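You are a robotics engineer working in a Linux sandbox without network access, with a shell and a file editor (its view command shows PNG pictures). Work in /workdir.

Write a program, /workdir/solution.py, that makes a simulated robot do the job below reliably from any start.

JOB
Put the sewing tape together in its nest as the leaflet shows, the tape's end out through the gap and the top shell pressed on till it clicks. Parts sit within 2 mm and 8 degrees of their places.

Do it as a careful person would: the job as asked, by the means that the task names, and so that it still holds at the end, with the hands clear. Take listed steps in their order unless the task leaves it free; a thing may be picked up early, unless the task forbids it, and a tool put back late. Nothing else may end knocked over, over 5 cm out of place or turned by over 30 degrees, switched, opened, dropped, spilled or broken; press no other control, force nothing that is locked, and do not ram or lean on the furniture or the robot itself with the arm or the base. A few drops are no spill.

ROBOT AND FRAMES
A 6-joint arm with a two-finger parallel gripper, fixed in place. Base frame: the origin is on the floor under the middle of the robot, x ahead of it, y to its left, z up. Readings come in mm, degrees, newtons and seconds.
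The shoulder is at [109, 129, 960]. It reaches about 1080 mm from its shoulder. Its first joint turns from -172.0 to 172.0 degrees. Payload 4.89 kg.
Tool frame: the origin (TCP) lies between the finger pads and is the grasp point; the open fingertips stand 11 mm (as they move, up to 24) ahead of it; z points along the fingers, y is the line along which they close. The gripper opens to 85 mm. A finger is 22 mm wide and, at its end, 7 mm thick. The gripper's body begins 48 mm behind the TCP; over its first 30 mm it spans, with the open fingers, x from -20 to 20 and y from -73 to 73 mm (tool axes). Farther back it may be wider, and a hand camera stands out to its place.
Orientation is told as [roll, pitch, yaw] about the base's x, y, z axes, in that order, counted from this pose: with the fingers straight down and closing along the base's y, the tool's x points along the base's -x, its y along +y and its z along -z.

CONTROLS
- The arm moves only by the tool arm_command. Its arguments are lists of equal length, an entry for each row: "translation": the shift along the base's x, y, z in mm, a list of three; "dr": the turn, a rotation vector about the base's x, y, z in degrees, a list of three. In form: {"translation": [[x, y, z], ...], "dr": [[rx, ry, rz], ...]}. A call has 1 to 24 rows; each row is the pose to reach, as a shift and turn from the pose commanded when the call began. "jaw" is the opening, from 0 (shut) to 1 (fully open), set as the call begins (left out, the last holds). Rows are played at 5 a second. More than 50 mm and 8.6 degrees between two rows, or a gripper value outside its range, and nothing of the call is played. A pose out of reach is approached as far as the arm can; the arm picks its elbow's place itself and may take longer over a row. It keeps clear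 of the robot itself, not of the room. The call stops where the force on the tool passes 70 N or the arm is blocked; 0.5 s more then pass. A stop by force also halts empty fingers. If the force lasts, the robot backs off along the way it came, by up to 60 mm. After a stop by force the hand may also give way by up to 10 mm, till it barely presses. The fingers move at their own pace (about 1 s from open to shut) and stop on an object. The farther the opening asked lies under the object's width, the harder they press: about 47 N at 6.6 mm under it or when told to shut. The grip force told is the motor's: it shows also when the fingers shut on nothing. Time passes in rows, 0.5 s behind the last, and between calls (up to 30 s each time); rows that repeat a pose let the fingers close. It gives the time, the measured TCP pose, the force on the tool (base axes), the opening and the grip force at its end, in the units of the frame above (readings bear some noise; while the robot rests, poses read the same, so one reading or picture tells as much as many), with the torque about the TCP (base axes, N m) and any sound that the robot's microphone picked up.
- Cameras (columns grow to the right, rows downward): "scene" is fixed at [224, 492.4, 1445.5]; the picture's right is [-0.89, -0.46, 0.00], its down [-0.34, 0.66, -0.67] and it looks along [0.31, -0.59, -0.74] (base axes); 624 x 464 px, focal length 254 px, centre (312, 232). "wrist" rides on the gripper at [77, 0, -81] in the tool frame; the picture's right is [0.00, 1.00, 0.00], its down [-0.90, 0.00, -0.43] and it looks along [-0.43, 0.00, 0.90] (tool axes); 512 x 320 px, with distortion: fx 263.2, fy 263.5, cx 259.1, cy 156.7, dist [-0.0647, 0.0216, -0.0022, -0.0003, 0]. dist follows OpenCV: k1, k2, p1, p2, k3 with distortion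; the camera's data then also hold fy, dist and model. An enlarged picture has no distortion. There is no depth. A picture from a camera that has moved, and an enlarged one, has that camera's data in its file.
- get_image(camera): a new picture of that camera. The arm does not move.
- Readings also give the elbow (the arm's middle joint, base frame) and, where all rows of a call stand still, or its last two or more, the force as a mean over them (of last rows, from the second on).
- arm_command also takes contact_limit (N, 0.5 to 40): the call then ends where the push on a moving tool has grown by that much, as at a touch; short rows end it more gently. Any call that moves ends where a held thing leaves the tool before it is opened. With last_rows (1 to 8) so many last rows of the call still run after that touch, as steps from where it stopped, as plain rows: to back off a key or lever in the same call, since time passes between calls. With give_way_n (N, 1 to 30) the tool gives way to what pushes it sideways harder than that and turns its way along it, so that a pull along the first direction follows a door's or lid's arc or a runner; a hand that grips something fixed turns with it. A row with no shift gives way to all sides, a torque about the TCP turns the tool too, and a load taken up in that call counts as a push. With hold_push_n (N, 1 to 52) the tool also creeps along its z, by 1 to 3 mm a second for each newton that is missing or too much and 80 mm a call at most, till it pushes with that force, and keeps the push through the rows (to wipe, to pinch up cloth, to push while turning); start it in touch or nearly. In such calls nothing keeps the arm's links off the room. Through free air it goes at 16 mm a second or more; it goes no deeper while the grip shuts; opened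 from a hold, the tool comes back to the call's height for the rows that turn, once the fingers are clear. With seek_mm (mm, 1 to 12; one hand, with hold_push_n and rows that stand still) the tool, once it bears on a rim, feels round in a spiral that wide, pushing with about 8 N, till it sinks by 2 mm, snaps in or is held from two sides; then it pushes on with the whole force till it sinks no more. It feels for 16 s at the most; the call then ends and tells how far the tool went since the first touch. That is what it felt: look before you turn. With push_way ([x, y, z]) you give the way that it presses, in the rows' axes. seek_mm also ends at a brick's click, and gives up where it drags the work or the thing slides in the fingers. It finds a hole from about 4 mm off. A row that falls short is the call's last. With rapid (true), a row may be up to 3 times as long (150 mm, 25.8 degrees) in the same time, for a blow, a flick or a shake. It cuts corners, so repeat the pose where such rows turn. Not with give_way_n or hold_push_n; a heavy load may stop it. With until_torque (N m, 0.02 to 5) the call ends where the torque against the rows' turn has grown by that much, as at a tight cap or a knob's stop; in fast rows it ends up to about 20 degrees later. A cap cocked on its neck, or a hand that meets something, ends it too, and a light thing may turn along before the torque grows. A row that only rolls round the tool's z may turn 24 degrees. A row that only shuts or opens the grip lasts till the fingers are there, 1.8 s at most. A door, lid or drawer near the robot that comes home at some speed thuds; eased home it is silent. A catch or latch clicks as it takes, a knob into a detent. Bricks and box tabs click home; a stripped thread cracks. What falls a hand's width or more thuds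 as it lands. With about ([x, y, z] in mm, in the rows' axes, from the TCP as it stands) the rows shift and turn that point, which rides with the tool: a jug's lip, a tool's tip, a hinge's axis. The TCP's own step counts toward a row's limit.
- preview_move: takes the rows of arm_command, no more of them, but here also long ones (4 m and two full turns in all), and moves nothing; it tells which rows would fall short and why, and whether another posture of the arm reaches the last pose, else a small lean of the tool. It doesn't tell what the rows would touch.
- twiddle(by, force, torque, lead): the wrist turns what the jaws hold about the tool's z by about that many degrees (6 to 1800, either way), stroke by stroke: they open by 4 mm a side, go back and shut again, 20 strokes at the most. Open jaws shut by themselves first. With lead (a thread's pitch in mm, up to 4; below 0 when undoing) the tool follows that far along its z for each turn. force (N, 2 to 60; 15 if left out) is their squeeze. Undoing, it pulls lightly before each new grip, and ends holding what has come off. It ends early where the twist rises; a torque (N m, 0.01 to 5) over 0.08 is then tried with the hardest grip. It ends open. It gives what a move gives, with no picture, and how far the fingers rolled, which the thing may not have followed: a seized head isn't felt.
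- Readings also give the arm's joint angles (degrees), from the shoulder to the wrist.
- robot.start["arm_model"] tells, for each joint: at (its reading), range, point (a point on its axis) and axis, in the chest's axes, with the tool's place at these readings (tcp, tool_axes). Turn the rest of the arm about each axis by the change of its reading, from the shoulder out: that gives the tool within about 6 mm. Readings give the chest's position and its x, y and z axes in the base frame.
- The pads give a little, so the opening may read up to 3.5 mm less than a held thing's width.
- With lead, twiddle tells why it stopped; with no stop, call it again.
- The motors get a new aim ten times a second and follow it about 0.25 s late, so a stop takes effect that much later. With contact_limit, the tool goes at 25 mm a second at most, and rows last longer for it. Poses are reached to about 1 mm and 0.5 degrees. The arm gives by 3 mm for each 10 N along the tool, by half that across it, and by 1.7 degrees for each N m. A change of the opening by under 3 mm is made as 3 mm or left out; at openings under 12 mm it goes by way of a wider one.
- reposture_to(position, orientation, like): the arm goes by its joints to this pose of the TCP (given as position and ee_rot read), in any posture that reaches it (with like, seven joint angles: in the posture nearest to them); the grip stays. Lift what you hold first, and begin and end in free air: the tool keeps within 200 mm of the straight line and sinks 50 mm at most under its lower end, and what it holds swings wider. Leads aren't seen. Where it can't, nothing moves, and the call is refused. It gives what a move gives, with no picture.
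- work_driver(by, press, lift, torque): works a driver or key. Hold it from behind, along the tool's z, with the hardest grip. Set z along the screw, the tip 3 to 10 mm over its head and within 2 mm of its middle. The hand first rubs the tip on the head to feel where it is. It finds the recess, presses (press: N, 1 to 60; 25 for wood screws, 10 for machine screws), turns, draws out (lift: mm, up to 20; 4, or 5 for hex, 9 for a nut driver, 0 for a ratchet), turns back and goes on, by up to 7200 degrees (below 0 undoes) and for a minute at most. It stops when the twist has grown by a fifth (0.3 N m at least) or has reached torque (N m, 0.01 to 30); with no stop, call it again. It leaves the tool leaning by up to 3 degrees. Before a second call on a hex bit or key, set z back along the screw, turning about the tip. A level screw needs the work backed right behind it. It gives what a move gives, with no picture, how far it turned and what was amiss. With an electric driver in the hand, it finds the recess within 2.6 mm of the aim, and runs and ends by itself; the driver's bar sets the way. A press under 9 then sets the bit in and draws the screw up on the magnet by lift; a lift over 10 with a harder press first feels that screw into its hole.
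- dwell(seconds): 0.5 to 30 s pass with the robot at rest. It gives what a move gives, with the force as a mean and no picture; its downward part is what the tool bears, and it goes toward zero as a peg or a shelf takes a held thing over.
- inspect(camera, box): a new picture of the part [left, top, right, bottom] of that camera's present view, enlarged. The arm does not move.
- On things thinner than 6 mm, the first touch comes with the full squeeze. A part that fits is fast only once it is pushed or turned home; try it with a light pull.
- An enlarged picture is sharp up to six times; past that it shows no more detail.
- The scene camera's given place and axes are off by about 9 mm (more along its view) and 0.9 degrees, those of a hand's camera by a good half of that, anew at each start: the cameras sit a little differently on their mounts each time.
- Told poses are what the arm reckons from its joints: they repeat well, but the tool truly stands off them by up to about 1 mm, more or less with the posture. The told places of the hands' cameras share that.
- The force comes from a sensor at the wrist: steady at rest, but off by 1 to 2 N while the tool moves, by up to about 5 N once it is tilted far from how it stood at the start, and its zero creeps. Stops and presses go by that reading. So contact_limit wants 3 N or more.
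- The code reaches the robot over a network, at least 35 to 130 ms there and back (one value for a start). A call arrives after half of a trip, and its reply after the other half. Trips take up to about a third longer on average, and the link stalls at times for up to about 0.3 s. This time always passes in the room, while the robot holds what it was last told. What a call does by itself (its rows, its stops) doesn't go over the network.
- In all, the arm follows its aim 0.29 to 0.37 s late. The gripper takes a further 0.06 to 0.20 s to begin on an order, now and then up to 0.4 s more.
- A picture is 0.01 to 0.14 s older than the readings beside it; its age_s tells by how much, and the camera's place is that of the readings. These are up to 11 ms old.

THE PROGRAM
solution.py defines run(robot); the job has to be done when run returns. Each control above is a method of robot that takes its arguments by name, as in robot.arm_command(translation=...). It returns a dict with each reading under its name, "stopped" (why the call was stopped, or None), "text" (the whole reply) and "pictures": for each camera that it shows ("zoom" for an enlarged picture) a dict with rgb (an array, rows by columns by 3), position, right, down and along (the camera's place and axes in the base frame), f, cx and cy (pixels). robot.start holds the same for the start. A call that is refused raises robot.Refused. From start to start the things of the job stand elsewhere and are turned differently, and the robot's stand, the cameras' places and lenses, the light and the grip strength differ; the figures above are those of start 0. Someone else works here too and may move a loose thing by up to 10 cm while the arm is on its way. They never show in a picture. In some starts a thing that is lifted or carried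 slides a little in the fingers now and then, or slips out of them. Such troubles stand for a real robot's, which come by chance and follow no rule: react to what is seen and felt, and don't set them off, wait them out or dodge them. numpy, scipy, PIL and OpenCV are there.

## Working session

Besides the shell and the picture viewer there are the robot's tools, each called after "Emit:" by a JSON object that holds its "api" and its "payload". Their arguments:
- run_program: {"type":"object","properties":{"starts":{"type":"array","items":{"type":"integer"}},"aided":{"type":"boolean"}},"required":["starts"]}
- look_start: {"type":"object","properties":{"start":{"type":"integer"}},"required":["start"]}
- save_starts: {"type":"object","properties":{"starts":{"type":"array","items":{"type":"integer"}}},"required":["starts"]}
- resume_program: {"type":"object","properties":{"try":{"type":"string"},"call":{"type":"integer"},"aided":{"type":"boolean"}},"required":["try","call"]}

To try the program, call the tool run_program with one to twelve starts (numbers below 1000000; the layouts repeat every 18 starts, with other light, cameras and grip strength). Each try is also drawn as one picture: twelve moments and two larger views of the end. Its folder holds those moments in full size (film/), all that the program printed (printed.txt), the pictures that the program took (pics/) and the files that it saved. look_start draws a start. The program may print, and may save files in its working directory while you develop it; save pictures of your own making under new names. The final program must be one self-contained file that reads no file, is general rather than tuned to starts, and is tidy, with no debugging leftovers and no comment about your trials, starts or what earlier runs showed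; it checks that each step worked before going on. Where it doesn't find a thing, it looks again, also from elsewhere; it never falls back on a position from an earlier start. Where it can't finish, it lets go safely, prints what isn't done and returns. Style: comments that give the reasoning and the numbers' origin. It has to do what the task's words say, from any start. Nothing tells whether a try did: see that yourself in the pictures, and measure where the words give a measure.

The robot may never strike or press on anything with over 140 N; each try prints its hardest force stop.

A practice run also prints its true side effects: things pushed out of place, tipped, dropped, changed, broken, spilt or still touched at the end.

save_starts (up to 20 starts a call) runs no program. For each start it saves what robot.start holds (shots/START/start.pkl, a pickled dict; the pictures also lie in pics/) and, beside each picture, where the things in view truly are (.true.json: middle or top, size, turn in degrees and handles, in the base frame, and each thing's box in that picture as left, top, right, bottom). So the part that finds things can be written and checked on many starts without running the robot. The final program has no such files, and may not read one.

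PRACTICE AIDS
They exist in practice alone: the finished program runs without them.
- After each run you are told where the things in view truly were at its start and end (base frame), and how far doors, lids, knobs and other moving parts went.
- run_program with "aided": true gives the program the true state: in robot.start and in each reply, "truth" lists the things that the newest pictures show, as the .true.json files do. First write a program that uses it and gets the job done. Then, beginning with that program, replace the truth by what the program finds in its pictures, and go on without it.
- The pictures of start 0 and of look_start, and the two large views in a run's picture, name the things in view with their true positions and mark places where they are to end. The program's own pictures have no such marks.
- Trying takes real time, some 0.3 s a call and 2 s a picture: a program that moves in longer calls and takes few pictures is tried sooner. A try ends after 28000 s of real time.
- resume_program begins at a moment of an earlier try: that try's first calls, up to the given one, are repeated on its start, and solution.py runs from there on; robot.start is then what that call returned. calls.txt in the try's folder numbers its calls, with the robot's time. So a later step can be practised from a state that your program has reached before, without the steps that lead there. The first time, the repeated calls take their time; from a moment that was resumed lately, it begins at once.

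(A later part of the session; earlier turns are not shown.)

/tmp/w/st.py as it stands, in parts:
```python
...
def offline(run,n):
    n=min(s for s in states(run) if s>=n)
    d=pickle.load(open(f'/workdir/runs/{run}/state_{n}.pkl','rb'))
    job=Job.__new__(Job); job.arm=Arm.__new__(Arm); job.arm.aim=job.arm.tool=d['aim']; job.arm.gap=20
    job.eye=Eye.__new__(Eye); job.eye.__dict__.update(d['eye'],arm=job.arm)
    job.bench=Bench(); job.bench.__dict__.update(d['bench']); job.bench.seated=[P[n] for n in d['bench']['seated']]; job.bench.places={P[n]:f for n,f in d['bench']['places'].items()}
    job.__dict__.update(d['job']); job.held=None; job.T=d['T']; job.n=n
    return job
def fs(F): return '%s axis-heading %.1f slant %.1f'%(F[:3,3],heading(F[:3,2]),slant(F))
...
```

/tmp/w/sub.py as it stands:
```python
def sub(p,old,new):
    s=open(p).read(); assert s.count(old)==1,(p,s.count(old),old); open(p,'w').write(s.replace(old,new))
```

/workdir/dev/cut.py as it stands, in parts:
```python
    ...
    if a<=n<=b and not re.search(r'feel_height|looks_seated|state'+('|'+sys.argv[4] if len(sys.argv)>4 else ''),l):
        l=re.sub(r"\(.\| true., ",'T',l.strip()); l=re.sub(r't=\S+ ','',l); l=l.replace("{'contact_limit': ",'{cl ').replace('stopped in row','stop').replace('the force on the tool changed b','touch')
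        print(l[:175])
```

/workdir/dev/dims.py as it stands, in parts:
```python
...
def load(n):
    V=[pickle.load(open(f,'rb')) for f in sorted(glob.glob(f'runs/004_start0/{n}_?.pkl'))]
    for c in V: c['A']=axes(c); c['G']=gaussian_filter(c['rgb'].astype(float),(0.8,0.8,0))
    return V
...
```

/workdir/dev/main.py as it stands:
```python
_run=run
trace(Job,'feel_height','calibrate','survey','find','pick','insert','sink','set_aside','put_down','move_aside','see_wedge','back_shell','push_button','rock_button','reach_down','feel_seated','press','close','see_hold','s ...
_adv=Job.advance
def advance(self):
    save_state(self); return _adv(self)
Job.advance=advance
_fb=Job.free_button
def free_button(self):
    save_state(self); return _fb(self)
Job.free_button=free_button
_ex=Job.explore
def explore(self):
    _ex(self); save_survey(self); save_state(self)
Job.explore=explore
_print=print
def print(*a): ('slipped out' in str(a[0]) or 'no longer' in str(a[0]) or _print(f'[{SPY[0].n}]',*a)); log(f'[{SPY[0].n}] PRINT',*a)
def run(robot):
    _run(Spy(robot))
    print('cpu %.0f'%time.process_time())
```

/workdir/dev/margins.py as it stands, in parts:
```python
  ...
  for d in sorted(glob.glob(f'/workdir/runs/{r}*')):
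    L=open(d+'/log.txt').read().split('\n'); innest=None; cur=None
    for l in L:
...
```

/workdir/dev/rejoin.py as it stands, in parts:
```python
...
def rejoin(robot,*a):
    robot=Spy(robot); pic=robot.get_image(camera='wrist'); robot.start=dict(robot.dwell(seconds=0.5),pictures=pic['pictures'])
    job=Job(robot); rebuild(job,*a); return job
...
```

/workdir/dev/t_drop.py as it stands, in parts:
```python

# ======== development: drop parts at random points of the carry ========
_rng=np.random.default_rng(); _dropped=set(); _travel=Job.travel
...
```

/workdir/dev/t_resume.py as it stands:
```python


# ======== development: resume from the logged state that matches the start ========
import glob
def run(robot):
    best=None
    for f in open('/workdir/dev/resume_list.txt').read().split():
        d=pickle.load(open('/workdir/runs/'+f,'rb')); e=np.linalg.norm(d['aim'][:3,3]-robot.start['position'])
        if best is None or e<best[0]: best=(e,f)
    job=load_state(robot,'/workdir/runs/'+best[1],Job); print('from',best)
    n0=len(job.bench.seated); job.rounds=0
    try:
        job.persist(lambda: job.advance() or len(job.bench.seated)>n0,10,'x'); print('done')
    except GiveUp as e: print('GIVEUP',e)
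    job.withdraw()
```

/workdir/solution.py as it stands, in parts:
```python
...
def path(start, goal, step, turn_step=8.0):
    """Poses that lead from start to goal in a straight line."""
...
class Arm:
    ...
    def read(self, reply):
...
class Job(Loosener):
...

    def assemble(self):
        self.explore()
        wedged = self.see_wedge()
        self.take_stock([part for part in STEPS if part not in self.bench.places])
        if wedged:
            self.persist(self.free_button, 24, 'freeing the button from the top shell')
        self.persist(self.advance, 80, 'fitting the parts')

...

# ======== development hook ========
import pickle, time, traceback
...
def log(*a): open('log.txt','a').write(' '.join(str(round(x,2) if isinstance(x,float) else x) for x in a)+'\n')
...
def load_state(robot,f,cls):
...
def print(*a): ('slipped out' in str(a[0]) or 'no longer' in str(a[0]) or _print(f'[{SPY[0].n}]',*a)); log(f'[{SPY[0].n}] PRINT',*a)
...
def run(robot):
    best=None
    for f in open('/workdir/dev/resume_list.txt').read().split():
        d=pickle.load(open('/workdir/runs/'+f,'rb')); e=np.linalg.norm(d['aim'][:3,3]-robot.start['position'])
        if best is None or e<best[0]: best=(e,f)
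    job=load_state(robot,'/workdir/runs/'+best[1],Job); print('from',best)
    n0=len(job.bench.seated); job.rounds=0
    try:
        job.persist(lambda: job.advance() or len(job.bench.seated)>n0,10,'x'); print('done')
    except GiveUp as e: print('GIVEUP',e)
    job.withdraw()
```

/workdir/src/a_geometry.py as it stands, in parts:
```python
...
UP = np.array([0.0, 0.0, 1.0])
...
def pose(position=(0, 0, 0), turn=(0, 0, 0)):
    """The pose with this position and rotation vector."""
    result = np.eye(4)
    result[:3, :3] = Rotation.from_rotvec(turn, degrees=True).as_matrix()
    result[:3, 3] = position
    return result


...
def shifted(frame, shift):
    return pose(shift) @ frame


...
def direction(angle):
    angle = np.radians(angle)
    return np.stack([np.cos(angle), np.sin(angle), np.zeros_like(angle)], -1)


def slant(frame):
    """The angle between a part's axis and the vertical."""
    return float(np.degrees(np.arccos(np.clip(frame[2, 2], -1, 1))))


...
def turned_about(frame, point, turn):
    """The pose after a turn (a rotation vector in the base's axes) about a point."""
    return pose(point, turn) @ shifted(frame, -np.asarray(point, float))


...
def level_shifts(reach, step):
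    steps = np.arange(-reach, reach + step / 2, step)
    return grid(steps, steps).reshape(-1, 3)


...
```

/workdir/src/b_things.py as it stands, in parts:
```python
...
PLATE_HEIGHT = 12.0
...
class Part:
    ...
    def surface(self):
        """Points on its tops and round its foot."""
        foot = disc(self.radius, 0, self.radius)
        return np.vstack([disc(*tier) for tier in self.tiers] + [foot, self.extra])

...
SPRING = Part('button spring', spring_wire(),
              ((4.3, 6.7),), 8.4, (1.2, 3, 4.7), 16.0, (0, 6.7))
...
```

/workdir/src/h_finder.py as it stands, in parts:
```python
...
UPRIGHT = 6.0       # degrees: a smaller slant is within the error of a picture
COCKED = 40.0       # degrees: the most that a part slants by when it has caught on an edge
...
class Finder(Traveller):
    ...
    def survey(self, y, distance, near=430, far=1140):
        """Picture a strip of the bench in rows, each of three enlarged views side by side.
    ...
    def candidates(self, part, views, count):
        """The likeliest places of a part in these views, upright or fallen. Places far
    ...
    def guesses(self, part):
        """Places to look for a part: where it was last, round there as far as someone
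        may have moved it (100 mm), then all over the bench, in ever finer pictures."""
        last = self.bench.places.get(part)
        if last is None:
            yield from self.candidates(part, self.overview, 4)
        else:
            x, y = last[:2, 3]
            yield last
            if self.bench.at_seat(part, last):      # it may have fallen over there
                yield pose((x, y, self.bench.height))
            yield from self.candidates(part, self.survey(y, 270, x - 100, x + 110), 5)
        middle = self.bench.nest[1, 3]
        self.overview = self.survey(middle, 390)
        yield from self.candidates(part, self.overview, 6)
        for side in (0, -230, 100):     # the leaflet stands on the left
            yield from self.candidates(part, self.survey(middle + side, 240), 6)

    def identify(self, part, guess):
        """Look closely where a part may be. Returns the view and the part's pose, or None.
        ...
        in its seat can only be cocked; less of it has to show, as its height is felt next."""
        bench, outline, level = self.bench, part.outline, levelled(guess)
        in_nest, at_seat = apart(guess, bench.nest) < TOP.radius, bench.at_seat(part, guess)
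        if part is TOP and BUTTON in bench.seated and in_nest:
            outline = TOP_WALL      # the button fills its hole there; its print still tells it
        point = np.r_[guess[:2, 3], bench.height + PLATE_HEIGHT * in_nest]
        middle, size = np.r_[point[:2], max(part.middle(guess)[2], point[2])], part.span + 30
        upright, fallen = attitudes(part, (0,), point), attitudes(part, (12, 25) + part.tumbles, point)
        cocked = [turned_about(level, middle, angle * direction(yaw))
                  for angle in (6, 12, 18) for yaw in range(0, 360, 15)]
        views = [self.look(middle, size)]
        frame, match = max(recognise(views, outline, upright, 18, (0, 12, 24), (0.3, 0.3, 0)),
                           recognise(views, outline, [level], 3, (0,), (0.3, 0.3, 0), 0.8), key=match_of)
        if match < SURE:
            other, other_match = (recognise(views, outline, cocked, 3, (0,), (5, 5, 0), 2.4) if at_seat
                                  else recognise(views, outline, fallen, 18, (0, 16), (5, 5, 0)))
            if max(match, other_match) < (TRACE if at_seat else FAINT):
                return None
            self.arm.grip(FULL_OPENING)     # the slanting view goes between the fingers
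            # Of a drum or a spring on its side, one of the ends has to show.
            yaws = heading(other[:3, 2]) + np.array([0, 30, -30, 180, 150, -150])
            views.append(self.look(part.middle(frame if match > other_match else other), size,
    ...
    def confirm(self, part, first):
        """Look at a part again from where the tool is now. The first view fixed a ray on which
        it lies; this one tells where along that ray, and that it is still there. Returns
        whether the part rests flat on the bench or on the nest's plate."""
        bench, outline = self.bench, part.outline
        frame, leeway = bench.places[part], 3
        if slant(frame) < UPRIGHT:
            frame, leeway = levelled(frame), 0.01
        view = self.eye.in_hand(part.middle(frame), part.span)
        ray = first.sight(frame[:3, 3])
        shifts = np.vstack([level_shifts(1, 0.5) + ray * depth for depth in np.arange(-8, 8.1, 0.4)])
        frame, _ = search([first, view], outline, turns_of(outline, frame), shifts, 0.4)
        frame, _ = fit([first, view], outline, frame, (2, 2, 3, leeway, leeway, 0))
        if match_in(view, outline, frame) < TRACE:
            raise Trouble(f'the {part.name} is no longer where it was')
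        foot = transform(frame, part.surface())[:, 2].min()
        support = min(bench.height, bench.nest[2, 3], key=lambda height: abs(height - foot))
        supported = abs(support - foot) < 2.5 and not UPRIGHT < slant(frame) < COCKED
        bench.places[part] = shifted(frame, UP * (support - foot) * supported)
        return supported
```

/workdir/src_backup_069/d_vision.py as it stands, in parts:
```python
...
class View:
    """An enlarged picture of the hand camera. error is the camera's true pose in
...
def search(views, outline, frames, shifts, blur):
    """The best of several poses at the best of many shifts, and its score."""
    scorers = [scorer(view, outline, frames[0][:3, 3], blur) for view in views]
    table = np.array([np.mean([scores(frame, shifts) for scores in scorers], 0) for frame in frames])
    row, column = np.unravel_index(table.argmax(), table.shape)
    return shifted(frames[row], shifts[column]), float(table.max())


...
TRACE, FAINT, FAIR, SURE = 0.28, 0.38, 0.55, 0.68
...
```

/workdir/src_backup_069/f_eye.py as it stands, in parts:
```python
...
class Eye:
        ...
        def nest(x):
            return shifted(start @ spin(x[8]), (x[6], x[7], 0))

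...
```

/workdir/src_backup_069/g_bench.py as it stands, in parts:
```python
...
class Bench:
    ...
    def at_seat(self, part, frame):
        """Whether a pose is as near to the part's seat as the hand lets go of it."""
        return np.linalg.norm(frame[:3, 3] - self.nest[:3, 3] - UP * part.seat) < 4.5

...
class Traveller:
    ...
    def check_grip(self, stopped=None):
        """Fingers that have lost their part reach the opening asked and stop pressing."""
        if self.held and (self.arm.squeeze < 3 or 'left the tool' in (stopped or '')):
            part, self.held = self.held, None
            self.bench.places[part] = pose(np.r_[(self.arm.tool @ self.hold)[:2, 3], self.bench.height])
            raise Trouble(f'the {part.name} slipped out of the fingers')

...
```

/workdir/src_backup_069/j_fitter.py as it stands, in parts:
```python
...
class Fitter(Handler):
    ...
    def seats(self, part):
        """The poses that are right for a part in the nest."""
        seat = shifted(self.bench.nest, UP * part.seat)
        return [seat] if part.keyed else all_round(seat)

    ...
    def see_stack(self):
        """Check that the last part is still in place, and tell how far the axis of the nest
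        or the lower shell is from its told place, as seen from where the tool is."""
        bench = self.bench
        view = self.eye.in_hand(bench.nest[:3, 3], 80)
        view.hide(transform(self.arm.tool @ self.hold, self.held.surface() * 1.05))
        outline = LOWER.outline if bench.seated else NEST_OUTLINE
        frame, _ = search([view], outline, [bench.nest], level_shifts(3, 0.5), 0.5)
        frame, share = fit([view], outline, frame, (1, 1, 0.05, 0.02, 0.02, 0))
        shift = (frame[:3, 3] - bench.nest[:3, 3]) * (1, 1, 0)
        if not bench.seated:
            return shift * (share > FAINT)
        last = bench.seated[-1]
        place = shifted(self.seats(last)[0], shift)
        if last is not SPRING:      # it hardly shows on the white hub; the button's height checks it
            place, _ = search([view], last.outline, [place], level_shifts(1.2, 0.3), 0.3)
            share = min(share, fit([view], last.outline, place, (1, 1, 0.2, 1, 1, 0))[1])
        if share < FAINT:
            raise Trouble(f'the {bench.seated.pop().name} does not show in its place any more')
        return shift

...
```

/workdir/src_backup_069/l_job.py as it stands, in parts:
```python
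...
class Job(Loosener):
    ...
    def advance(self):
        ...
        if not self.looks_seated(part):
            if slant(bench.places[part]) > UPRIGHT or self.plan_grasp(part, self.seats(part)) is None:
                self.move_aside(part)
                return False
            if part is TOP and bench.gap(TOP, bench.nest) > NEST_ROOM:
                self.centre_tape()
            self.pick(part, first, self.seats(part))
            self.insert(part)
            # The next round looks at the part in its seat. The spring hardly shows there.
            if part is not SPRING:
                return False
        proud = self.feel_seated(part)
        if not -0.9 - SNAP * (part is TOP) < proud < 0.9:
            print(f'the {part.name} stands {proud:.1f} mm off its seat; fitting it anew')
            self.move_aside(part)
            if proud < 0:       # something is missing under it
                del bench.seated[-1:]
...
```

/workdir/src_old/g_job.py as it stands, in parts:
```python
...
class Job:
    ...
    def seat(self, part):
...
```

```bash
cd /workdir && python3 - <<'EOF'
import glob,re,os,collections
n=0;C=collections.Counter()
for d in sorted(glob.glob('runs/0[3-6]*')):
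    s=open(d+'/solution.py').read()
    if 'def assemble' not in s or 'drop parts at random' in s or 'load_state(robot,\'' in s or 'rejoin(robot,\'' in s: continue
    p=open(d+'/printed.txt').read() if os.path.exists(d+'/printed.txt') else ''
    L=open(d+'/log.txt').read().split('\n') if os.path.exists(d+'/log.txt') else None
    if L and not any('> calibrate' in l for l in L): continue
    if s.count('======== development')>1: continue
    n+=1
    if L:
        for i,l in enumerate(L):
            if 'PRINT' in l and ('slipped' in l or 'slid' in l):
                prev=[re.sub(r'\[\d+\] ','',x)[:14] for x in L[:i] if re.match(r'\[\d+\] >',x)][-1]
                print(d[5:],l[:60],'| after',prev)
    else:
        for l in p.split('\n'):
            if 'slipped' in l or 'slid' in l: print(d[5:],l[:50])
print(n,'runs')
EOF
grep -E "brake ring.*true" runs/067_start96/log.txt | head -2 | cut -c1-170
```

```text
037_start1 [154] PRINT the spool slipped out of the fingers; trying aga | after > insert spool
037_start6 [98] PRINT the lower shell slipped out of the fingers; tryin | after > insert lower
037_start6 [164] PRINT the spring drum slipped out of the fingers; tryi | after > insert sprin
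037_start6 [177] PRINT the spring drum slipped out of the fingers; tryi | after > insert sprin
037_start6 [415] PRINT the top shell has slid in the fingers; trying ag | after > see_hold
039_start11 [261] PRINT the rewind button has slid in the fingers; tryin | after > see_hold
039_start4 [127] PRINT the spring drum slipped out of the fingers; tryi | after > insert sprin
044_start10 [170] PRINT the lower shell slipped out of the fingers; tryi | after > insert lower
044_start10 [316] PRINT the brake ring slipped out of the fingers; tryin | after > see_stack
044_start5 [297] PRINT the top shell slipped out of the fingers; trying | after > insert top s
052_start1 [170] PRINT the lower shell slipped out of the fingers; tryi | after > insert lower
052_start1 [313] PRINT the brake ring slipped out of the fingers; tryin | after > insert brake
052_start20 [158] PRINT the spool slipped out of the fingers; trying aga | after > insert spool
054_start45 the rewind button slipped out of the fingers; tryi
055_start52 [175] PRINT the spool slipped out of the fingers; trying aga | after > insert spool
057_start22 [166] PRINT the spring drum slipped out of the fingers; tryi | after > insert sprin
057_start22 [307] PRINT the spool slipped out of the fingers; trying aga | after > insert spool
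057_start22 [386] PRINT the brake ring slipped out of the fingers; tryin | after > insert brake
060_start73 [270] PRINT the rewind button has slid in the fingers; tryin | after > see_hold
061_start87 the spring drum slipped out of the fingers; trying
061_start87 the button spring slipped out of the fingers; tryi
061_start89 the spool slipped out of the fingers; trying again
061_start91 the lower shell slipped out of the fingers; trying
061_start91 the lower shell slipped out of the fingers; trying
061_start91 the spool slipped out of the fingers; trying again
061_start91 the spool slipped out of the fingers; trying again
061_start93 the spool slipped out of the fingers; trying again
061_start93 the rewind button slipped out of the fingers; tryi
061_start93 the top shell slipped out of the fingers; trying a
061_start94 the brake ring slipped out of the fingers; trying 
062_start100 the spring drum has slid in the fingers; trying ag
062_start100 the brake ring slipped out of the fingers; trying 
062_start96 the spool slipped out of the fingers; trying again
062_start96 the brake ring slipped out of the fingers; trying 
062_start97 the brake ring slipped out of the fingers; trying 
98 runs
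[5] #1 rec1 brake ring [941.57 319.16 742.28] yaw -0.0 slant 0.1 match 0.92 ('| true', [942.0, 319.0, 744.0], [742.0, 746.0], -8.0, 0)
[5] #2 rec1 brake ring [940.94 318.12 730.88] yaw -0.0 slant 0.0 match 0.19 ('| true', [942.0, 319.0, 744.0], [742.0, 746.0], -8.0, 0)
```

```bash
cd /workdir && grep -H -E "rec[0-9]+ button spring.*true', \[[0-9.]+, [0-9.]+, 76[01]\.0\]" runs/0[4-6]*/log.txt | sed -E 's/runs\///; s/\/log.txt//; s/button spring//; s/yaw [-0-9.]+//' | cut -c1-120 | head -12; cat /tmp/w/show.py; N=3 python3 /tmp/w/show.py 072_start134:86 072_start134:91 072_start134:82
```

```text
exec(open('/workdir/dev/load.py').read())
# show.py run:n run:n ...   (append ! to omit the overlay)
ims=[]
for a in sys.argv[1:]:
    r,n=a.split(':'); draw=not n.endswith('!'); n=int(n.rstrip('!'))
    v,d=load(glob.glob(f'/workdir/runs/*{r}/n{n:03d}.pkl')[-1] if not r[0].isdigit() else f'/workdir/runs/{r}/n{n:03d}.pkl'); p=PARTS.get(d['part'],TOP)
    v.rgb=v.rgb*np.where(np.isnan(v.mask),.6,1)[...,None]*min(2.2,230/np.percentile(v.rgb,99.5))
    ims.append(label(crop(v,p,d["frame"],int(__import__("os").environ.get("N",300)),draw=draw and d['part'] is not None,h=max(p.span/2,float(__import__("os").environ.get("H",15)))),f"{a[-8:]} {d['tag']} {d['share']:.2f}"))
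save('/workdir/pics/v1.png',tile(ims,min(len(ims),int(__import__("os").environ.get("C",4)))))
```

View /workdir/pics/v1.png

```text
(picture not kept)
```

```bash
cd /workdir && H=10 python3 /tmp/w/show.py '072_start134:86!' '072_start134:91!' '072_start134:82!'
```

```text
(no output)
```

View /workdir/pics/v1.png

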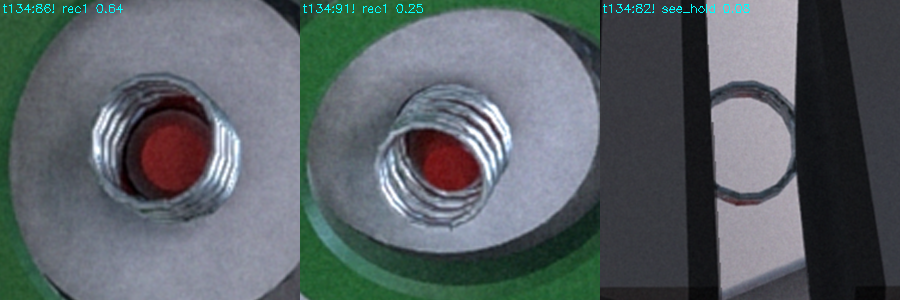

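```bash
cd /workdir && cat > /tmp/w/c3.py <<'EOF'
exec(open('/tmp/w/st.py').read())
def mk(x):
    v=View.__new__(View); v.__dict__.update(x); v.rgb=v.rgb.astype('f4'); v.mask=v.mask.astype('f4'); return v
def vs(run,n):
    d=pickle.load(open(f'/workdir/runs/{run}/n{n:03d}.pkl','rb')); return [mk(x) for x in d['views']+[d['view']]]
_r=recognise
def recognise(views,o,frames,*a):
    f,m=_r(views,o,frames,*a); print('     rec',len(views),len(frames),fs(f),'%.2f'%m); return f,m
def ident(j,part,guess,V):
    it=iter(V); j.look=lambda *a,**k: next(it); j.arm.grip=lambda g:None
    r=j.identify(part,guess); print('->',r and fs(r[1]))
if __name__=='__main__':
    j=offline('072_start134',295); V=vs('072_start134',91)
    ident(j,SPRING,j.seats(SPRING)[0],V)
    ident(j,SPRING,shifted(j.seats(SPRING)[0],UP*2.5),V)
EOF
python3 /tmp/w/c3.py
```

```text
     rec 1 1 [811.79 220.92 739.01] axis-heading -67.9 slant 0.1 0.65
     rec 1 1 [811.77 220.38 758.68] axis-heading 151.6 slant 0.1 0.59
     rec 1 72 [812.07 220.17 755.73] axis-heading 147.8 slant 3.9 0.66
     rec 2 1 [811.79 221.08 735.32] axis-heading -81.9 slant 1.0 0.07
     rec 2 1 [811.95 220.36 759.16] axis-heading 177.5 slant 4.4 0.25
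     rec 2 1 [811.52 220.46 759.01] axis-heading -17.3 slant 2.4 0.24
-> None
     rec 1 1 [811.79 220.92 739.01] axis-heading -67.9 slant 0.1 0.65
     rec 1 1 [811.7  220.4  759.57] axis-heading -179.0 slant 0.1 0.60
     rec 1 72 [812.05 220.34 758.18] axis-heading 176.0 slant 5.0 0.63
     rec 2 1 [811.79 221.08 735.32] axis-heading -81.9 slant 1.0 0.07
     rec 2 1 [812.06 220.25 756.34] axis-heading 166.1 slant 4.3 0.20
     rec 2 1 [811.67 220.35 758.66] axis-heading 6.8 slant 5.5 0.30
-> None
```

```bash
cd /workdir && cat > /tmp/w/e3.py <<'EOF'
exec(open('/tmp/w/sub.py').read())
F='src/h_finder.py'
sub(F,'''        cocked = [turned_about(level, middle, angle * direction(yaw))
                  for angle in (6, 12, 18) for yaw in range(0, 360, 15)]''','''        cocked = [turned_about(each, middle, angle * direction(yaw))
                  for each in turns_of(outline, level) for angle in (6, 12, 18) for yaw in range(0, 360, 15)]''')
EOF
python3 /tmp/w/e3.py; time python3 /tmp/w/c3.py
```

```text
     rec 1 1 [811.79 220.92 739.01] axis-heading -67.9 slant 0.1 0.65
     rec 1 1 [811.77 220.38 758.68] axis-heading 151.6 slant 0.1 0.59
     rec 1 432 [812.07 220.22 756.47] axis-heading 157.4 slant 3.9 0.66
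     rec 2 1 [811.79 221.08 735.32] axis-heading -81.9 slant 1.0 0.07
     rec 2 1 [811.94 220.37 759.12] axis-heading 179.4 slant 4.5 0.24
     rec 2 1 [811.68 220.34 758.48] axis-heading 8.2 slant 4.9 0.26
-> None
     rec 1 1 [811.79 220.92 739.01] axis-heading -67.9 slant 0.1 0.65
     rec 1 1 [811.7  220.4  759.57] axis-heading -179.0 slant 0.1 0.60
     rec 1 432 [811.72 220.35 760.39] axis-heading 22.1 slant 4.3 0.47
     rec 2 1 [811.79 221.08 735.32] axis-heading -81.9 slant 1.0 0.07
     rec 2 1 [811.67 220.37 760.33] axis-heading 10.5 slant 4.2 0.26
     rec 2 1 [812.06 220.33 759.63] axis-heading 173.4 slant 5.4 0.24
-> None
real	0m2.384s
user	0m2.485s
sys	0m0.112s
```

```bash
cd /workdir && cat > /tmp/w/c4.py <<'EOF'
__name__='x'
exec(open('/tmp/w/c3.py').read())
out=[]
for d in sorted(glob.glob('/workdir/runs/06[89]*')):
    L=[l for l in open(d+'/log.txt') if re.search(r"rec1 brake ring.*true', \[[0-9.]+, [0-9.]+, 757",l)]
    if not L: continue
    n=int(re.search(r'#(\d+)',L[0]).group(1)); run=d.split('/')[-1]; j=offline(run,100); V=vs(run,n)
    out.append(round(_r(V[:1],SPRING.outline,[j.seats(SPRING)[0]],3,(0,),(0.3,0.3,0),0.8)[1],2))
print(out)
EOF
python3 /tmp/w/c4.py
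```

```text
[0.01, 0.02, 0.01, 0.01, 0.0, 0.01, 0.01, 0.01, 0.0, 0.02, 0.0, 0.01, 0.01, 0.0, 0.01, 0.02, 0.01, 0.01, 0.01, 0.0, 0.02, 0.01]
```

```bash
cd /workdir && cat > /tmp/w/e4.py <<'EOF'
exec(open('/tmp/w/sub.py').read())
F='src/h_finder.py'
sub(F,'''        cocked = [turned_about(each, middle, angle * direction(yaw))
                  for each in turns_of(outline, level) for angle in (6, 12, 18) for yaw in range(0, 360, 15)]''','''        cocked = [turned_about(level, middle, angle * direction(yaw))
                  for angle in (6, 12, 18) for yaw in range(0, 360, 15)]''')
sub(F,'''        frame, match = max(recognise(views, outline, upright, 18, (0, 12, 24), (0.3, 0.3, 0)),
                           recognise(views, outline, [level], 3, (0,), (0.3, 0.3, 0), 0.8), key=match_of)
''','''        frame, match = recognise(views, outline, [level], 3, (0,), (0.3, 0.3, 0), 0.8)
        if part is SPRING and at_seat and match > TRACE:    # only its height tells how it sits there
            return views[0], frame
        frame, match = max(recognise(views, outline, upright, 18, (0, 12, 24), (0.3, 0.3, 0)),
                           (frame, match), key=match_of)
''')
sub(F,'''        """Places to look for a part: where it was last, round there as far as someone
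        may have moved it (100 mm), then all over the bench, in ever finer pictures."""
        last = self.bench.places.get(part)
''','''        """Places to look for a part: where it was last, round there as far as someone
        may have moved it (100 mm), then all over the bench, in ever finer pictures."""
        bench = self.bench
        last = bench.places.get(part)
''')
sub(F,'''            if self.bench.at_seat(part, last):      # it may have fallen over there
                yield pose((x, y, self.bench.height))
            yield from self.candidates(part, self.survey(y, 270, x - 100, x + 110), 5)
        middle = self.bench.nest[1, 3]
''','''            in_seat = pose((x, y, bench.nest[2, 3] + part.seat))
            if bench.at_seat(part, last):       # it may have fallen over there
                yield pose((x, y, bench.height))
            elif bench.at_seat(part, in_seat):
                yield in_seat
            yield from self.candidates(part, self.survey(y, 270, x - 100, x + 110), 5)
            # A part that has tumbled among other things shows only from close by.
            for shift in np.vstack([level_shifts(12, 24), level_shifts(32, 32)]):
                yield pose(shift + (x, y, bench.height))
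        middle = bench.nest[1, 3]
''')
sub(F,'''        support = min(bench.height, bench.nest[2, 3], key=lambda height: abs(height - foot))
        supported = abs(support - foot) < 2.5 and not UPRIGHT < slant(frame) < COCKED
''','''        # Two views that differ little tell the height poorly, but a part on its own has only the bench
        # to rest on.
        alone = np.hypot(*(bench.surface(without=part) - frame[:3, 3]).T[:2]).min() > part.radius + 3
        support = min(bench.height, bench.nest[2, 3], key=lambda height: abs(height - foot))
        doubt = 6.0 if alone and support == bench.height else 2.5
        supported = abs(support - foot) < doubt and not UPRIGHT < slant(frame) < COCKED
''')
sub('src/l_job.py',"# The next round looks at the part in its seat. The spring hardly shows there.","# The next round looks at the part in its seat. The spring is only felt there.")
sub('src/j_fitter.py',"        if last is not SPRING:      # it hardly shows on the white hub; the button's height checks it","        if last is not SPRING:      # aslant, it hardly shows on the white hub; the button's height checks it")
EOF
python3 /tmp/w/e4.py; python3 /tmp/w/c3.py; awk 'length>110{print FILENAME": "FNR}' src/*.py; echo 072_start134/state_295.pkl >> dev/resume_list.txt; ./build.sh dev/hook.py dev/main.py dev/t_resume.py; head -3 runs/072_start134/calls.txt | cut -c1-100
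```

```text
     rec 1 1 [811.77 220.38 758.68] axis-heading 151.6 slant 0.1 0.59
-> [811.77 220.38 758.68] axis-heading 151.6 slant 0.1
     rec 1 1 [811.7  220.4  759.57] axis-heading -179.0 slant 0.1 0.60
-> [811.7  220.4  759.57] axis-heading -179.0 slant 0.1
1 5.5 s arm_command
2 6.3 s arm_command
3 7.4 s dwell
```

Emit:
{"api": "resume_program", "payload": {"try": "069_start134", "call": 235, "aided": true}}

```text
start 134: the program ran to its end; ended at 620 s after 111 calls; force stops 0; side effects: none; picture: runs/073_start134/film.png
truly, at the start (base frame, mm): lower tape shell middle [773.0, 77.0, 740.0], turned -114.0 degrees; spring drum middle [770.0, 307.0, 734.0], turned 178.0 degrees; tape spool middle [581.0, 176.0, 737.0], turned -68.0 degrees; brake ring middle [972.0, 191.0, 751.0], turned 0.0 degrees; rewind button middle [851.0, 122.0, 735.0], turned 138.0 degrees; top tape shell middle [710.0, 267.0, 738.0], turned -6.0 degrees
truly, at the end (base frame, mm): lower tape shell middle [810.0, 224.0, 752.0], turned 0.0 degrees; spring drum middle [810.0, 221.0, 748.0], turned 87.0 degrees; tape spool middle [809.0, 213.0, 751.0], turned 0.0 degrees; brake ring middle [809.0, 220.0, 757.0], turned 0.0 degrees; button spring middle [809.0, 221.0, 761.0], turned 128.0 degrees; rewind button middle [851.0, 122.0, 735.0], turned 138.0 degrees; top tape shell middle [710.0, 267.0, 738.0], turned -6.0 degrees; small parts board middle [947.0, 163.0, 741.0], turned 0.0 degrees; sewing tape leaflet middle [817.0, 493.0, 863.0], turned 11.0 degrees; press ram middle [1227.0, 277.0, 797.0], turned 0.0 degrees
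[235] from (np.float64(0.49395519248778186), '069_start134/state_235.pkl')
[276] the fingers did not close on the button spring; trying again
[345] done
```

```bash
cd /workdir && grep -v -E "rec[0-9]+ " runs/073_start134/log.txt | sed -n '/> pick/,$p' | sed -E "s/button spring//; s/\('\| true',/T/; s/'contact_limit'/cl/" | cut -c1-150 | head -22;  grep -v -E "rec[0-9]+ |^ +[0-9]+ t=" runs/073_start134/log.txt | sed -E "s/button spring//; s/\('\| true',/T/" | cut -c1-130 | tail -n +14 | head -36
```

```text
[267] > pick 
      268 t=465.8 rows=8 {'jaw': 0.169} -> [998.4, 255.3, 815.3] [0.0, -24.0, 20.8] F=[-0.3, -0.5, -0.3] gap=14.4 g=0.1  
      269 t=471.3 rows=24  -> [740.1, 255.2, 815.8] [0.0, 22.4, -88.9] F=[0.7, -1.1, -0.5] gap=14.4 g=0.0  
      270 t=475.7 rows=19  -> [1068.0, 272.8, 785.1] [0.0, 44.0, -139.9] F=[-0.1, -1.0, -0.3] gap=14.4 g=0.0  
[270] > confirm 
[272] #80 confirm  [1075.67  280.31  737.31] yaw 120.0 slant 0.0 match 0.11 T [1076.0, 279.0, 733.0], [730.0, 737.0], -150.0, 0)
[272] #81 confirm  [1075.82  280.34  736.89] yaw 120.0 slant 2.4 match 1.00 T [1076.0, 279.0, 733.0], [730.0, 737.0], -150.0, 0)
      273 t=478.4 rows=2  -> [1068.0, 274.3, 773.8] [0.0, 44.0, -139.9] F=[-0.4, -0.9, -0.3] gap=14.4 g=0.0  
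[273] > reach_down 
      274 t=480.5 rows=7 {cl: 3.5} -> [1068.3, 273.5, 763.3] [0.0, 44.0, -139.9] F=[-0.1, -1.0, -1.0] gap=14.4 g=0.1  
[274] < reach_down -0.0
      275 t=482.3 rows=4 {'jaw': 0.052} -> [1068.2, 273.6, 763.2] [0.0, 44.0, -139.9] F=[0.1, -1.1, -0.9] gap=4.8 g=0.1  
      276 t=484.0 rows=4 {'jaw': 0.169} -> [1068.2, 273.6, 763.3] [0.0, 44.0, -139.9] F=[0.0, -1.1, -0.8] gap=14.8 g=0.0  
[276] ! pick: the fingers did not close on the 
[276] PRINT the fingers did not close on the ; trying again
   state 276
[276] > find 
      277 t=486.8 rows=8  -> [1020.2, 226.7, 813.0] [-0.1, 22.1, -140.0] F=[0.9, -1.1, -1.7] gap=14.8 g=0.0  
      280 t=494.1 rows=8 {'jaw': 1.0} -> [1020.2, 226.7, 812.8] [-0.1, 22.1, -140.0] F=[0.8, -1.1, -1.7] gap=85.3 g=0.0  
      281 t=500.1 rows=24  -> [739.9, 274.2, 818.1] [-0.1, -10.1, -37.0] F=[0.0, 0.0, -0.2] gap=85.3 g=0.1  
      282 t=503.9 rows=16  -> [995.2, 274.7, 817.4] [0.2, -24.0, 7.0] F=[-1.0, -0.6, -0.7] gap=85.3 g=0.1  
[284] > pick 
[276] > find 
[284] > pick 
[287] > confirm 
[289] #88 confirm  [1076.38  280.55  727.8 ] yaw -180.0 slant 0.0 match 0.19 T [1076.0, 279.0, 733.0], [730.0, 737.0], -150.0, 0)
[289] #89 confirm  [1076.51  280.57  728.15] yaw 180.0 slant 2.3 match 1.00 T [1076.0, 279.0, 733.0], [730.0, 737.0], -150.0, 0)
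[289] < confirm True
[290] > reach_down 
[292] < reach_down 0.32
[294] > insert 
[295] ! insert: the  slipped out of the fingers
[295] PRINT the  slipped out of the fingers; trying again
   state 295
[295] > find 
[298] > survey
[323] > pick 
[326] > confirm 
[328] #95 confirm  [844.92 236.79 743.08] yaw -0.0 slant 0.0 match 0.31 T [845.0, 237.0, 745.0], [742.0, 749.0], 129.0, 180)
[328] #96 confirm  [845.04 237.03 743.06] yaw -0.0 slant 0.4 match 0.33 T [845.0, 237.0, 745.0], [742.0, 749.0], 129.0, 180)
[328] < confirm True
[329] > reach_down 
[330] < reach_down 0.0
[332] > insert 
[333] > see_hold
[335] #97 see_hold  [857.86 215.77 770.86] yaw -120.5 slant 0.1 match 0.68 T [858.0, 215.0, 775.0], [771.0, 778.0], 128.0, 180)
[335] #98 see_hold  [858.11 215.77 770.51] yaw -120.5 slant 0.4 match 0.68 T [858.0, 215.0, 775.0], [771.0, 778.0], 128.0, 180)
[335] > see_stack
[337] #99 see_stack lower shell [809.73 221.41 741.88] yaw -90.7 slant 0.0 match 0.89 T [810.0, 224.0, 752.0], [742.0, 763.0], 0.0
[337] #100 see_stack brake ring [809.45 221.28 754.89] yaw -90.7 slant 1.2 match 0.68 T [809.0, 220.0, 757.0], [755.0, 759.0], 0.0
[338] > sink
[339] < sink True
[341] > feel_seated 
[341] > feel_height
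[345] < feel_height 764.73
[345] < feel_seated 0.15
[345] PRINT done
```

```bash
cd /workdir && grep -E "^ +(29[1-5]|33[0-3]) t=" runs/073_start134/log.txt | cut -c1-210; grep -E "^ +(27[4-9]|28[4-9]|29[0-5]) t=" runs/072_start134/log.txt | sed "s/'contact_limit'/cl/" | cut -c1-170
```

```text
      291 t=524.8 rows=10 {'contact_limit': 3.5} -> [1067.0, 275.7, 755.4] [0.1, 44.0, -154.9] F=[-1.0, -0.2, 0.2] gap=14.0 g=0.0 stopped in row 10: the force on the tool changed b 
      292 t=525.8 rows=2  -> [1067.5, 276.6, 756.2] [0.2, 44.0, -154.8] F=[-0.9, -0.3, -0.4] gap=14.0 g=0.1  
      293 t=527.7 rows=4 {'jaw': 0.052} -> [1067.5, 276.6, 756.4] [0.2, 44.0, -154.8] F=[-1.1, -0.3, -0.4] gap=8.8 g=33.0  
      294 t=529.6 rows=6 {'contact_limit': 15} -> [1067.0, 275.7, 770.9] [0.2, 44.0, -154.8] F=[-1.2, -0.2, -0.4] gap=8.8 g=32.9  
      295 t=534.7 rows=24  -> [812.8, 248.6, 846.6] [0.3, 44.3, -154.8] F=[-0.1, -1.0, -1.2] gap=0.0 g=0.0 stopped in row 23: the held thing left the tool; t 
      330 t=594.4 rows=5 {'contact_limit': 3.5} -> [852.3, 236.6, 769.4] [-0.1, -0.1, -5.1] F=[0.5, -0.6, -0.5] gap=14.0 g=0.1  
      331 t=596.1 rows=4 {'jaw': 0.052} -> [852.4, 236.6, 769.4] [-0.1, -0.1, -5.1] F=[0.5, -0.8, -0.5] gap=8.8 g=17.2  
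      332 t=598.0 rows=6 {'contact_limit': 15} -> [852.3, 236.5, 784.4] [-0.1, -0.2, -5.1] F=[1.2, -0.5, -2.0] gap=8.8 g=17.3  
      333 t=599.6 rows=5  -> [865.1, 214.8, 798.4] [-0.1, -0.2, -5.6] F=[0.5, -1.1, -0.8] gap=8.8 g=17.5  
      274 t=481.8 rows=7 {cl: 3.5} -> [1068.4, 273.8, 759.7] [-0.4, 44.0, -140.5] F=[-0.9, 0.0, -0.7] gap=14.4 g=0.2  
      275 t=483.6 rows=4 {'jaw': 0.052} -> [1068.4, 273.9, 759.9] [-0.4, 44.0, -140.5] F=[-0.9, 0.1, -0.5] gap=8.4 g=33.7  
      276 t=485.5 rows=6 {cl: 15} -> [1068.2, 273.9, 774.9] [-0.4, 44.0, -140.5] F=[-0.3, -0.3, -0.8] gap=8.4 g=33.7  
      277 t=491.1 rows=24  -> [771.2, 243.8, 847.5] [-0.3, 44.1, -140.5] F=[-0.2, -0.5, -1.1] gap=8.4 g=33.8  
      278 t=496.6 rows=24  -> [739.8, 240.7, 846.7] [-0.3, 44.1, 33.1] F=[0.9, -1.2, -0.1] gap=8.4 g=33.3  
      279 t=501.8 rows=23  -> [756.3, 241.4, 797.1] [-0.4, 44.2, 158.9] F=[-1.8, 0.9, -1.0] gap=8.4 g=33.0  
      284 t=506.0 rows=5  -> [800.9, 223.6, 795.7] [-0.4, 44.1, 158.9] F=[-1.1, 1.3, -1.0] gap=8.4 g=33.8  
      285 t=509.0 rows=13 {cl: 3.5} -> [800.6, 223.8, 787.5] [-0.4, 44.1, 158.9] F=[-1.5, 0.9, -0.4] gap=8.4 g=33.7 stopped in row 12: the force on the tool changed b 
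      286 t=511.0 rows=5 {cl: 8} -> [800.4, 223.8, 787.4] [-0.5, 44.4, 158.7] F=[-1.9, 0.9, -0.2] gap=8.4 g=33.8 stopped in row 5: the force on the tool changed by 
      287 t=512.0 rows=2  -> [801.2, 224.3, 789.6] [-0.2, 43.7, 159.0] F=[-1.9, 0.5, -0.6] gap=8.4 g=33.8  
      288 t=513.1 rows=2  -> [801.9, 224.5, 789.8] [-0.1, 43.8, 159.0] F=[-2.0, 0.0, -1.3] gap=8.4 g=33.6  
      289 t=514.9 rows=7 {cl: 3.5} -> [801.3, 224.9, 787.6] [-0.2, 43.8, 159.0] F=[-1.8, 0.3, 0.0] gap=8.4 g=33.6 stopped in row 6: the force on the tool changed by 
      290 t=516.8 rows=5 {cl: 8} -> [801.6, 224.4, 787.5] [-0.3, 44.2, 158.8] F=[-1.6, 0.4, 0.5] gap=8.4 g=33.6 stopped in row 5: the force on the tool changed by 
      291 t=517.8 rows=2  -> [801.9, 224.2, 789.6] [-0.4, 44.1, 158.8] F=[-2.1, 0.5, -0.3] gap=8.4 g=33.3  
      292 t=519.5 rows=2  -> [800.9, 225.7, 791.1] [-0.3, 44.1, 158.8] F=[-3.3, -0.4, 1.4] gap=0.0 g=34.1  
      293 t=521.0 rows=9 {cl: 3.5} -> [800.6, 225.5, 791.0] [-0.4, 44.1, 158.8] F=[-1.4, 0.7, -0.1] gap=0.0 g=34.0 stopped in row 4: the force on the tool changed by 
      294 t=522.6 rows=9 {cl: 8} -> [800.7, 225.4, 791.0] [-0.4, 44.1, 158.8] F=[-1.3, 0.8, -0.7] gap=0.0 g=34.1 stopped in row 6: the force on the tool changed by 
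      295 t=523.6 rows=2  -> [801.9, 225.3, 792.9] [-0.4, 44.1, 158.7] F=[-0.8, 0.4, -1.2] gap=4.1 g=0.6 stopped in row 2: the held thing left the tool; th 
```

```bash
cd /workdir && cat > /tmp/w/e5.py <<'EOF'
exec(open('/tmp/w/sub.py').read())
F='src/h_finder.py'
sub(F,'''        # Two views that differ little tell the height poorly, but a part on its own has only the bench
        # to rest on.
        alone = np.hypot(*(bench.surface(without=part) - frame[:3, 3]).T[:2]).min() > part.radius + 3
        support = min(bench.height, bench.nest[2, 3], key=lambda height: abs(height - foot))
        doubt = 6.0 if alone and support == bench.height else 2.5
''','''        support, doubt = min(bench.height, bench.nest[2, 3], key=lambda height: abs(height - foot)), 2.5
        # Views that differ little tell the height poorly, but a part on its own must lie on the bench.
        if np.hypot(*(bench.surface(without=part) - frame[:3, 3]).T[:2]).min() > part.radius + 3:
            support, doubt = bench.height, PLATE_HEIGHT - 2.5
''')
sub('src/g_bench.py','''        """Fingers that have lost their part reach the opening asked and stop pressing."""
        if self.held and (self.arm.squeeze < 3 or 'left the tool' in (stopped or '')):''','''        """Fingers that have lost their part stop pressing, or shut altogether."""
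        if self.held and (self.arm.squeeze < 3 or self.arm.gap < 2 or 'left the tool' in (stopped or '')):''')
EOF
python3 /tmp/w/e5.py; awk 'length>110{print FILENAME": "FNR}' src/*.py; ./build.sh dev/hook.py dev/main.py dev/t_resume.py
```

```text
(no output)
```

Emit:
{"api": "resume_program", "payload": {"try": "072_start134", "call": 295, "aided": true}}

```text
start 134: the program ran to its end; ended at 1473 s after 260 calls; force stops 0; side effects: none; picture: runs/074_start134/film.png
truly, at the start (base frame, mm): lower tape shell middle [773.0, 77.0, 740.0], turned -114.0 degrees; spring drum middle [770.0, 307.0, 734.0], turned 178.0 degrees; tape spool middle [581.0, 176.0, 737.0], turned -68.0 degrees; brake ring middle [972.0, 191.0, 751.0], turned 0.0 degrees; rewind button middle [851.0, 122.0, 735.0], turned 138.0 degrees; top tape shell middle [710.0, 267.0, 738.0], turned -6.0 degrees
truly, at the end (base frame, mm): button spring middle [1101.0, 264.0, 734.0], turned -129.0 degrees; top tape shell middle [710.0, 267.0, 738.0], turned -6.0 degrees; press ram middle [1227.0, 277.0, 797.0], turned 0.0 degrees; eyelet die middle [1227.0, 215.0, 754.0], turned 0.0 degrees; small parts board middle [947.0, 163.0, 741.0], turned 0.0 degrees; tooling rack middle [1255.0, 215.0, 752.0], turned 0.0 degrees; stop screw middle [1283.0, 215.0, 759.0], turned 0.0 degrees; return spring middle [1255.0, 155.0, 755.0], turned 0.0 degrees; sewing tape leaflet middle [817.0, 493.0, 863.0], turned 11.0 degrees; die shoe middle [1360.0, 127.0, 735.0], turned 0.0 degrees
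[235] from (np.float64(63.391523483258), '069_start134/state_235.pkl')
[284] there is no room to grip the button spring; trying again
[306] there is no room to grip the button spring; trying again
[328] there is no room to grip the button spring; trying again
[356] there is no room to grip the button spring; trying again
[378] there is no room to grip the button spring; trying again
[400] there is no room to grip the button spring; trying again
[422] there is no room to grip the button spring; trying again
[450] there is no room to grip the button spring; trying again
[472] there is no room to grip the button spring; trying again
[494] there is no room to grip the button spring; trying again
[494] GIVEUP x did not work
```

Emit:
{"api": "resume_program", "payload": {"try": "069_start132", "call": 127, "aided": true}}

```text
start 132: the program ran to its end; ended at 526 s after 199 calls; force stops 0; side effects: none; picture: runs/075_start132/film.png
truly, at the start (base frame, mm): lower tape shell middle [573.0, 120.0, 740.0], turned 97.0 degrees; spring drum middle [593.0, 322.0, 734.0], turned 99.0 degrees; tape spool middle [574.0, 256.0, 737.0], turned 116.0 degrees; brake ring middle [974.0, 332.0, 751.0], turned -12.0 degrees; rewind button middle [869.0, 172.0, 735.0], turned 26.0 degrees; top tape shell middle [762.0, 183.0, 738.0], turned -102.0 degrees; door lever middle [239.0, 772.0, 1021.0], turned to -0.0 degrees (shut 0.0, open 40.0); door middle [-50.0, 772.0, 999.0], turned to 0.0 degrees (shut 0.0, open 100.0)
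truly, at the end (base frame, mm): lower tape shell middle [760.0, 274.0, 752.0], turned 0.0 degrees; spring drum middle [754.0, 277.0, 754.0], turned -137.0 degrees; tape spool middle [574.0, 256.0, 737.0], turned 116.0 degrees; brake ring middle [974.0, 332.0, 751.0], turned -12.0 degrees; button spring middle [675.0, 255.0, 733.0], turned 166.0 degrees; top tape shell middle [762.0, 183.0, 738.0], turned -102.0 degrees; small parts board middle [944.0, 310.0, 741.0], turned -12.0 degrees; sewing tape leaflet middle [730.0, 535.0, 863.0], turned -10.0 degrees
truly, parts that move: door lever turns from 0 (shut) to 40 (open) degrees: -0 at the start, -0 to -0 on the way, -0 at the end; door turns from 0 (shut) to 100 (open) degrees: 0 at the start, 0 to 0 on the way, 0 at the end
[127] from (np.float64(0.3935965850461882), '069_start132/state_127.pkl')
[141] there is no room to grip the spring drum; trying again
[159] there is no room to grip the spring drum; trying again
[177] there is no room to grip the spring drum; trying again
[210] there is no room to grip the spring drum; trying again
[228] there is no room to grip the spring drum; trying again
[246] there is no room to grip the spring drum; trying again
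[260] there is no room to grip the spring drum; trying again
[293] there is no room to grip the spring drum; trying again
[307] there is no room to grip the spring drum; trying again
[325] there is no room to grip the spring drum; trying again
[325] GIVEUP x did not work
```

Emit:
{"api": "resume_program", "payload": {"try": "069_start115", "call": 442, "aided": true}}

```text
start 115: the program ran to its end; ended at 1064 s after 140 calls; force stops 0; side effects: none; picture: runs/076_start115/film.png
truly, at the start (base frame, mm): lower tape shell middle [757.0, 64.0, 740.0], turned 128.0 degrees; spring drum middle [939.0, 290.0, 734.0], turned 62.0 degrees; tape spool middle [660.0, 116.0, 737.0], turned -41.0 degrees; brake ring middle [992.0, 186.0, 751.0], turned 27.0 degrees; rewind button middle [843.0, 111.0, 747.0], turned -83.0 degrees; top tape shell middle [851.0, 78.0, 738.0], turned -46.0 degrees
truly, at the end (base frame, mm): lower tape shell middle [810.0, 224.0, 752.0], turned 1.0 degrees; spring drum middle [809.0, 220.0, 748.0], turned 14.0 degrees; tape spool middle [809.0, 212.0, 751.0], turned 0.0 degrees; brake ring middle [809.0, 220.0, 757.0], turned 29.0 degrees; button spring middle [810.0, 220.0, 761.0], turned 89.0 degrees; rewind button middle [881.0, 80.0, 735.0], turned 62.0 degrees; top tape shell middle [727.0, 220.0, 738.0], turned -152.0 degrees; small parts board middle [982.0, 150.0, 741.0], turned 27.0 degrees; sewing tape leaflet middle [773.0, 469.0, 863.0], turned 6.0 degrees; press ram middle [1227.0, 277.0, 797.0], turned 0.0 degrees
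[442] from (np.float64(0.37144552692626287), '069_start115/state_442.pkl')
[581] done
```

Emit:
{"api": "resume_program", "payload": {"try": "069_start117", "call": 610, "aided": true}}

```text
start 117: the program ran to its end; ended at 1450 s after 113 calls; force stops 1, the hardest at 70 N; side effects: none; picture: runs/077_start117/film.png
truly, at the start (base frame, mm): lower tape shell middle [806.0, 97.0, 740.0], turned -140.0 degrees; spring drum middle [847.0, 173.0, 734.0], turned -158.0 degrees; tape spool middle [759.0, 325.0, 737.0], turned 175.0 degrees; brake ring middle [967.0, 306.0, 751.0], turned 18.0 degrees; button spring middle [517.0, 224.0, 733.0], turned -71.0 degrees; rewind button middle [700.0, 345.0, 748.0], turned 62.0 degrees; top tape shell middle [678.0, 335.0, 738.0], turned 24.0 degrees
truly, at the end (base frame, mm): lower tape shell middle [761.0, 224.0, 752.0], turned 0.0 degrees; tape spool middle [761.0, 212.0, 751.0], turned 0.0 degrees; brake ring middle [761.0, 220.0, 757.0], turned 16.0 degrees; button spring middle [731.0, 230.0, 745.0], turned -132.0 degrees; rewind button middle [651.0, 157.0, 735.0], turned 50.0 degrees; top tape shell middle [676.0, 222.0, 738.0], turned -2.0 degrees; sewing tape leaflet middle [721.0, 500.0, 863.0], turned 5.0 degrees; small parts board middle [952.0, 272.0, 741.0], turned 19.0 degrees
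[610] from (np.float64(0.45874628209096974), '069_start117/state_610.pkl')
[632] the fingers did not close on the button spring; trying again
[642] the fingers did not close on the button spring; trying again
[658] the fingers did not close on the button spring; trying again
[668] the fingers did not close on the button spring; trying again
[711] there is no room to grip the button spring; trying again
[722] the fingers did not close on the button spring; trying again
[722] GIVEUP x did not work
```

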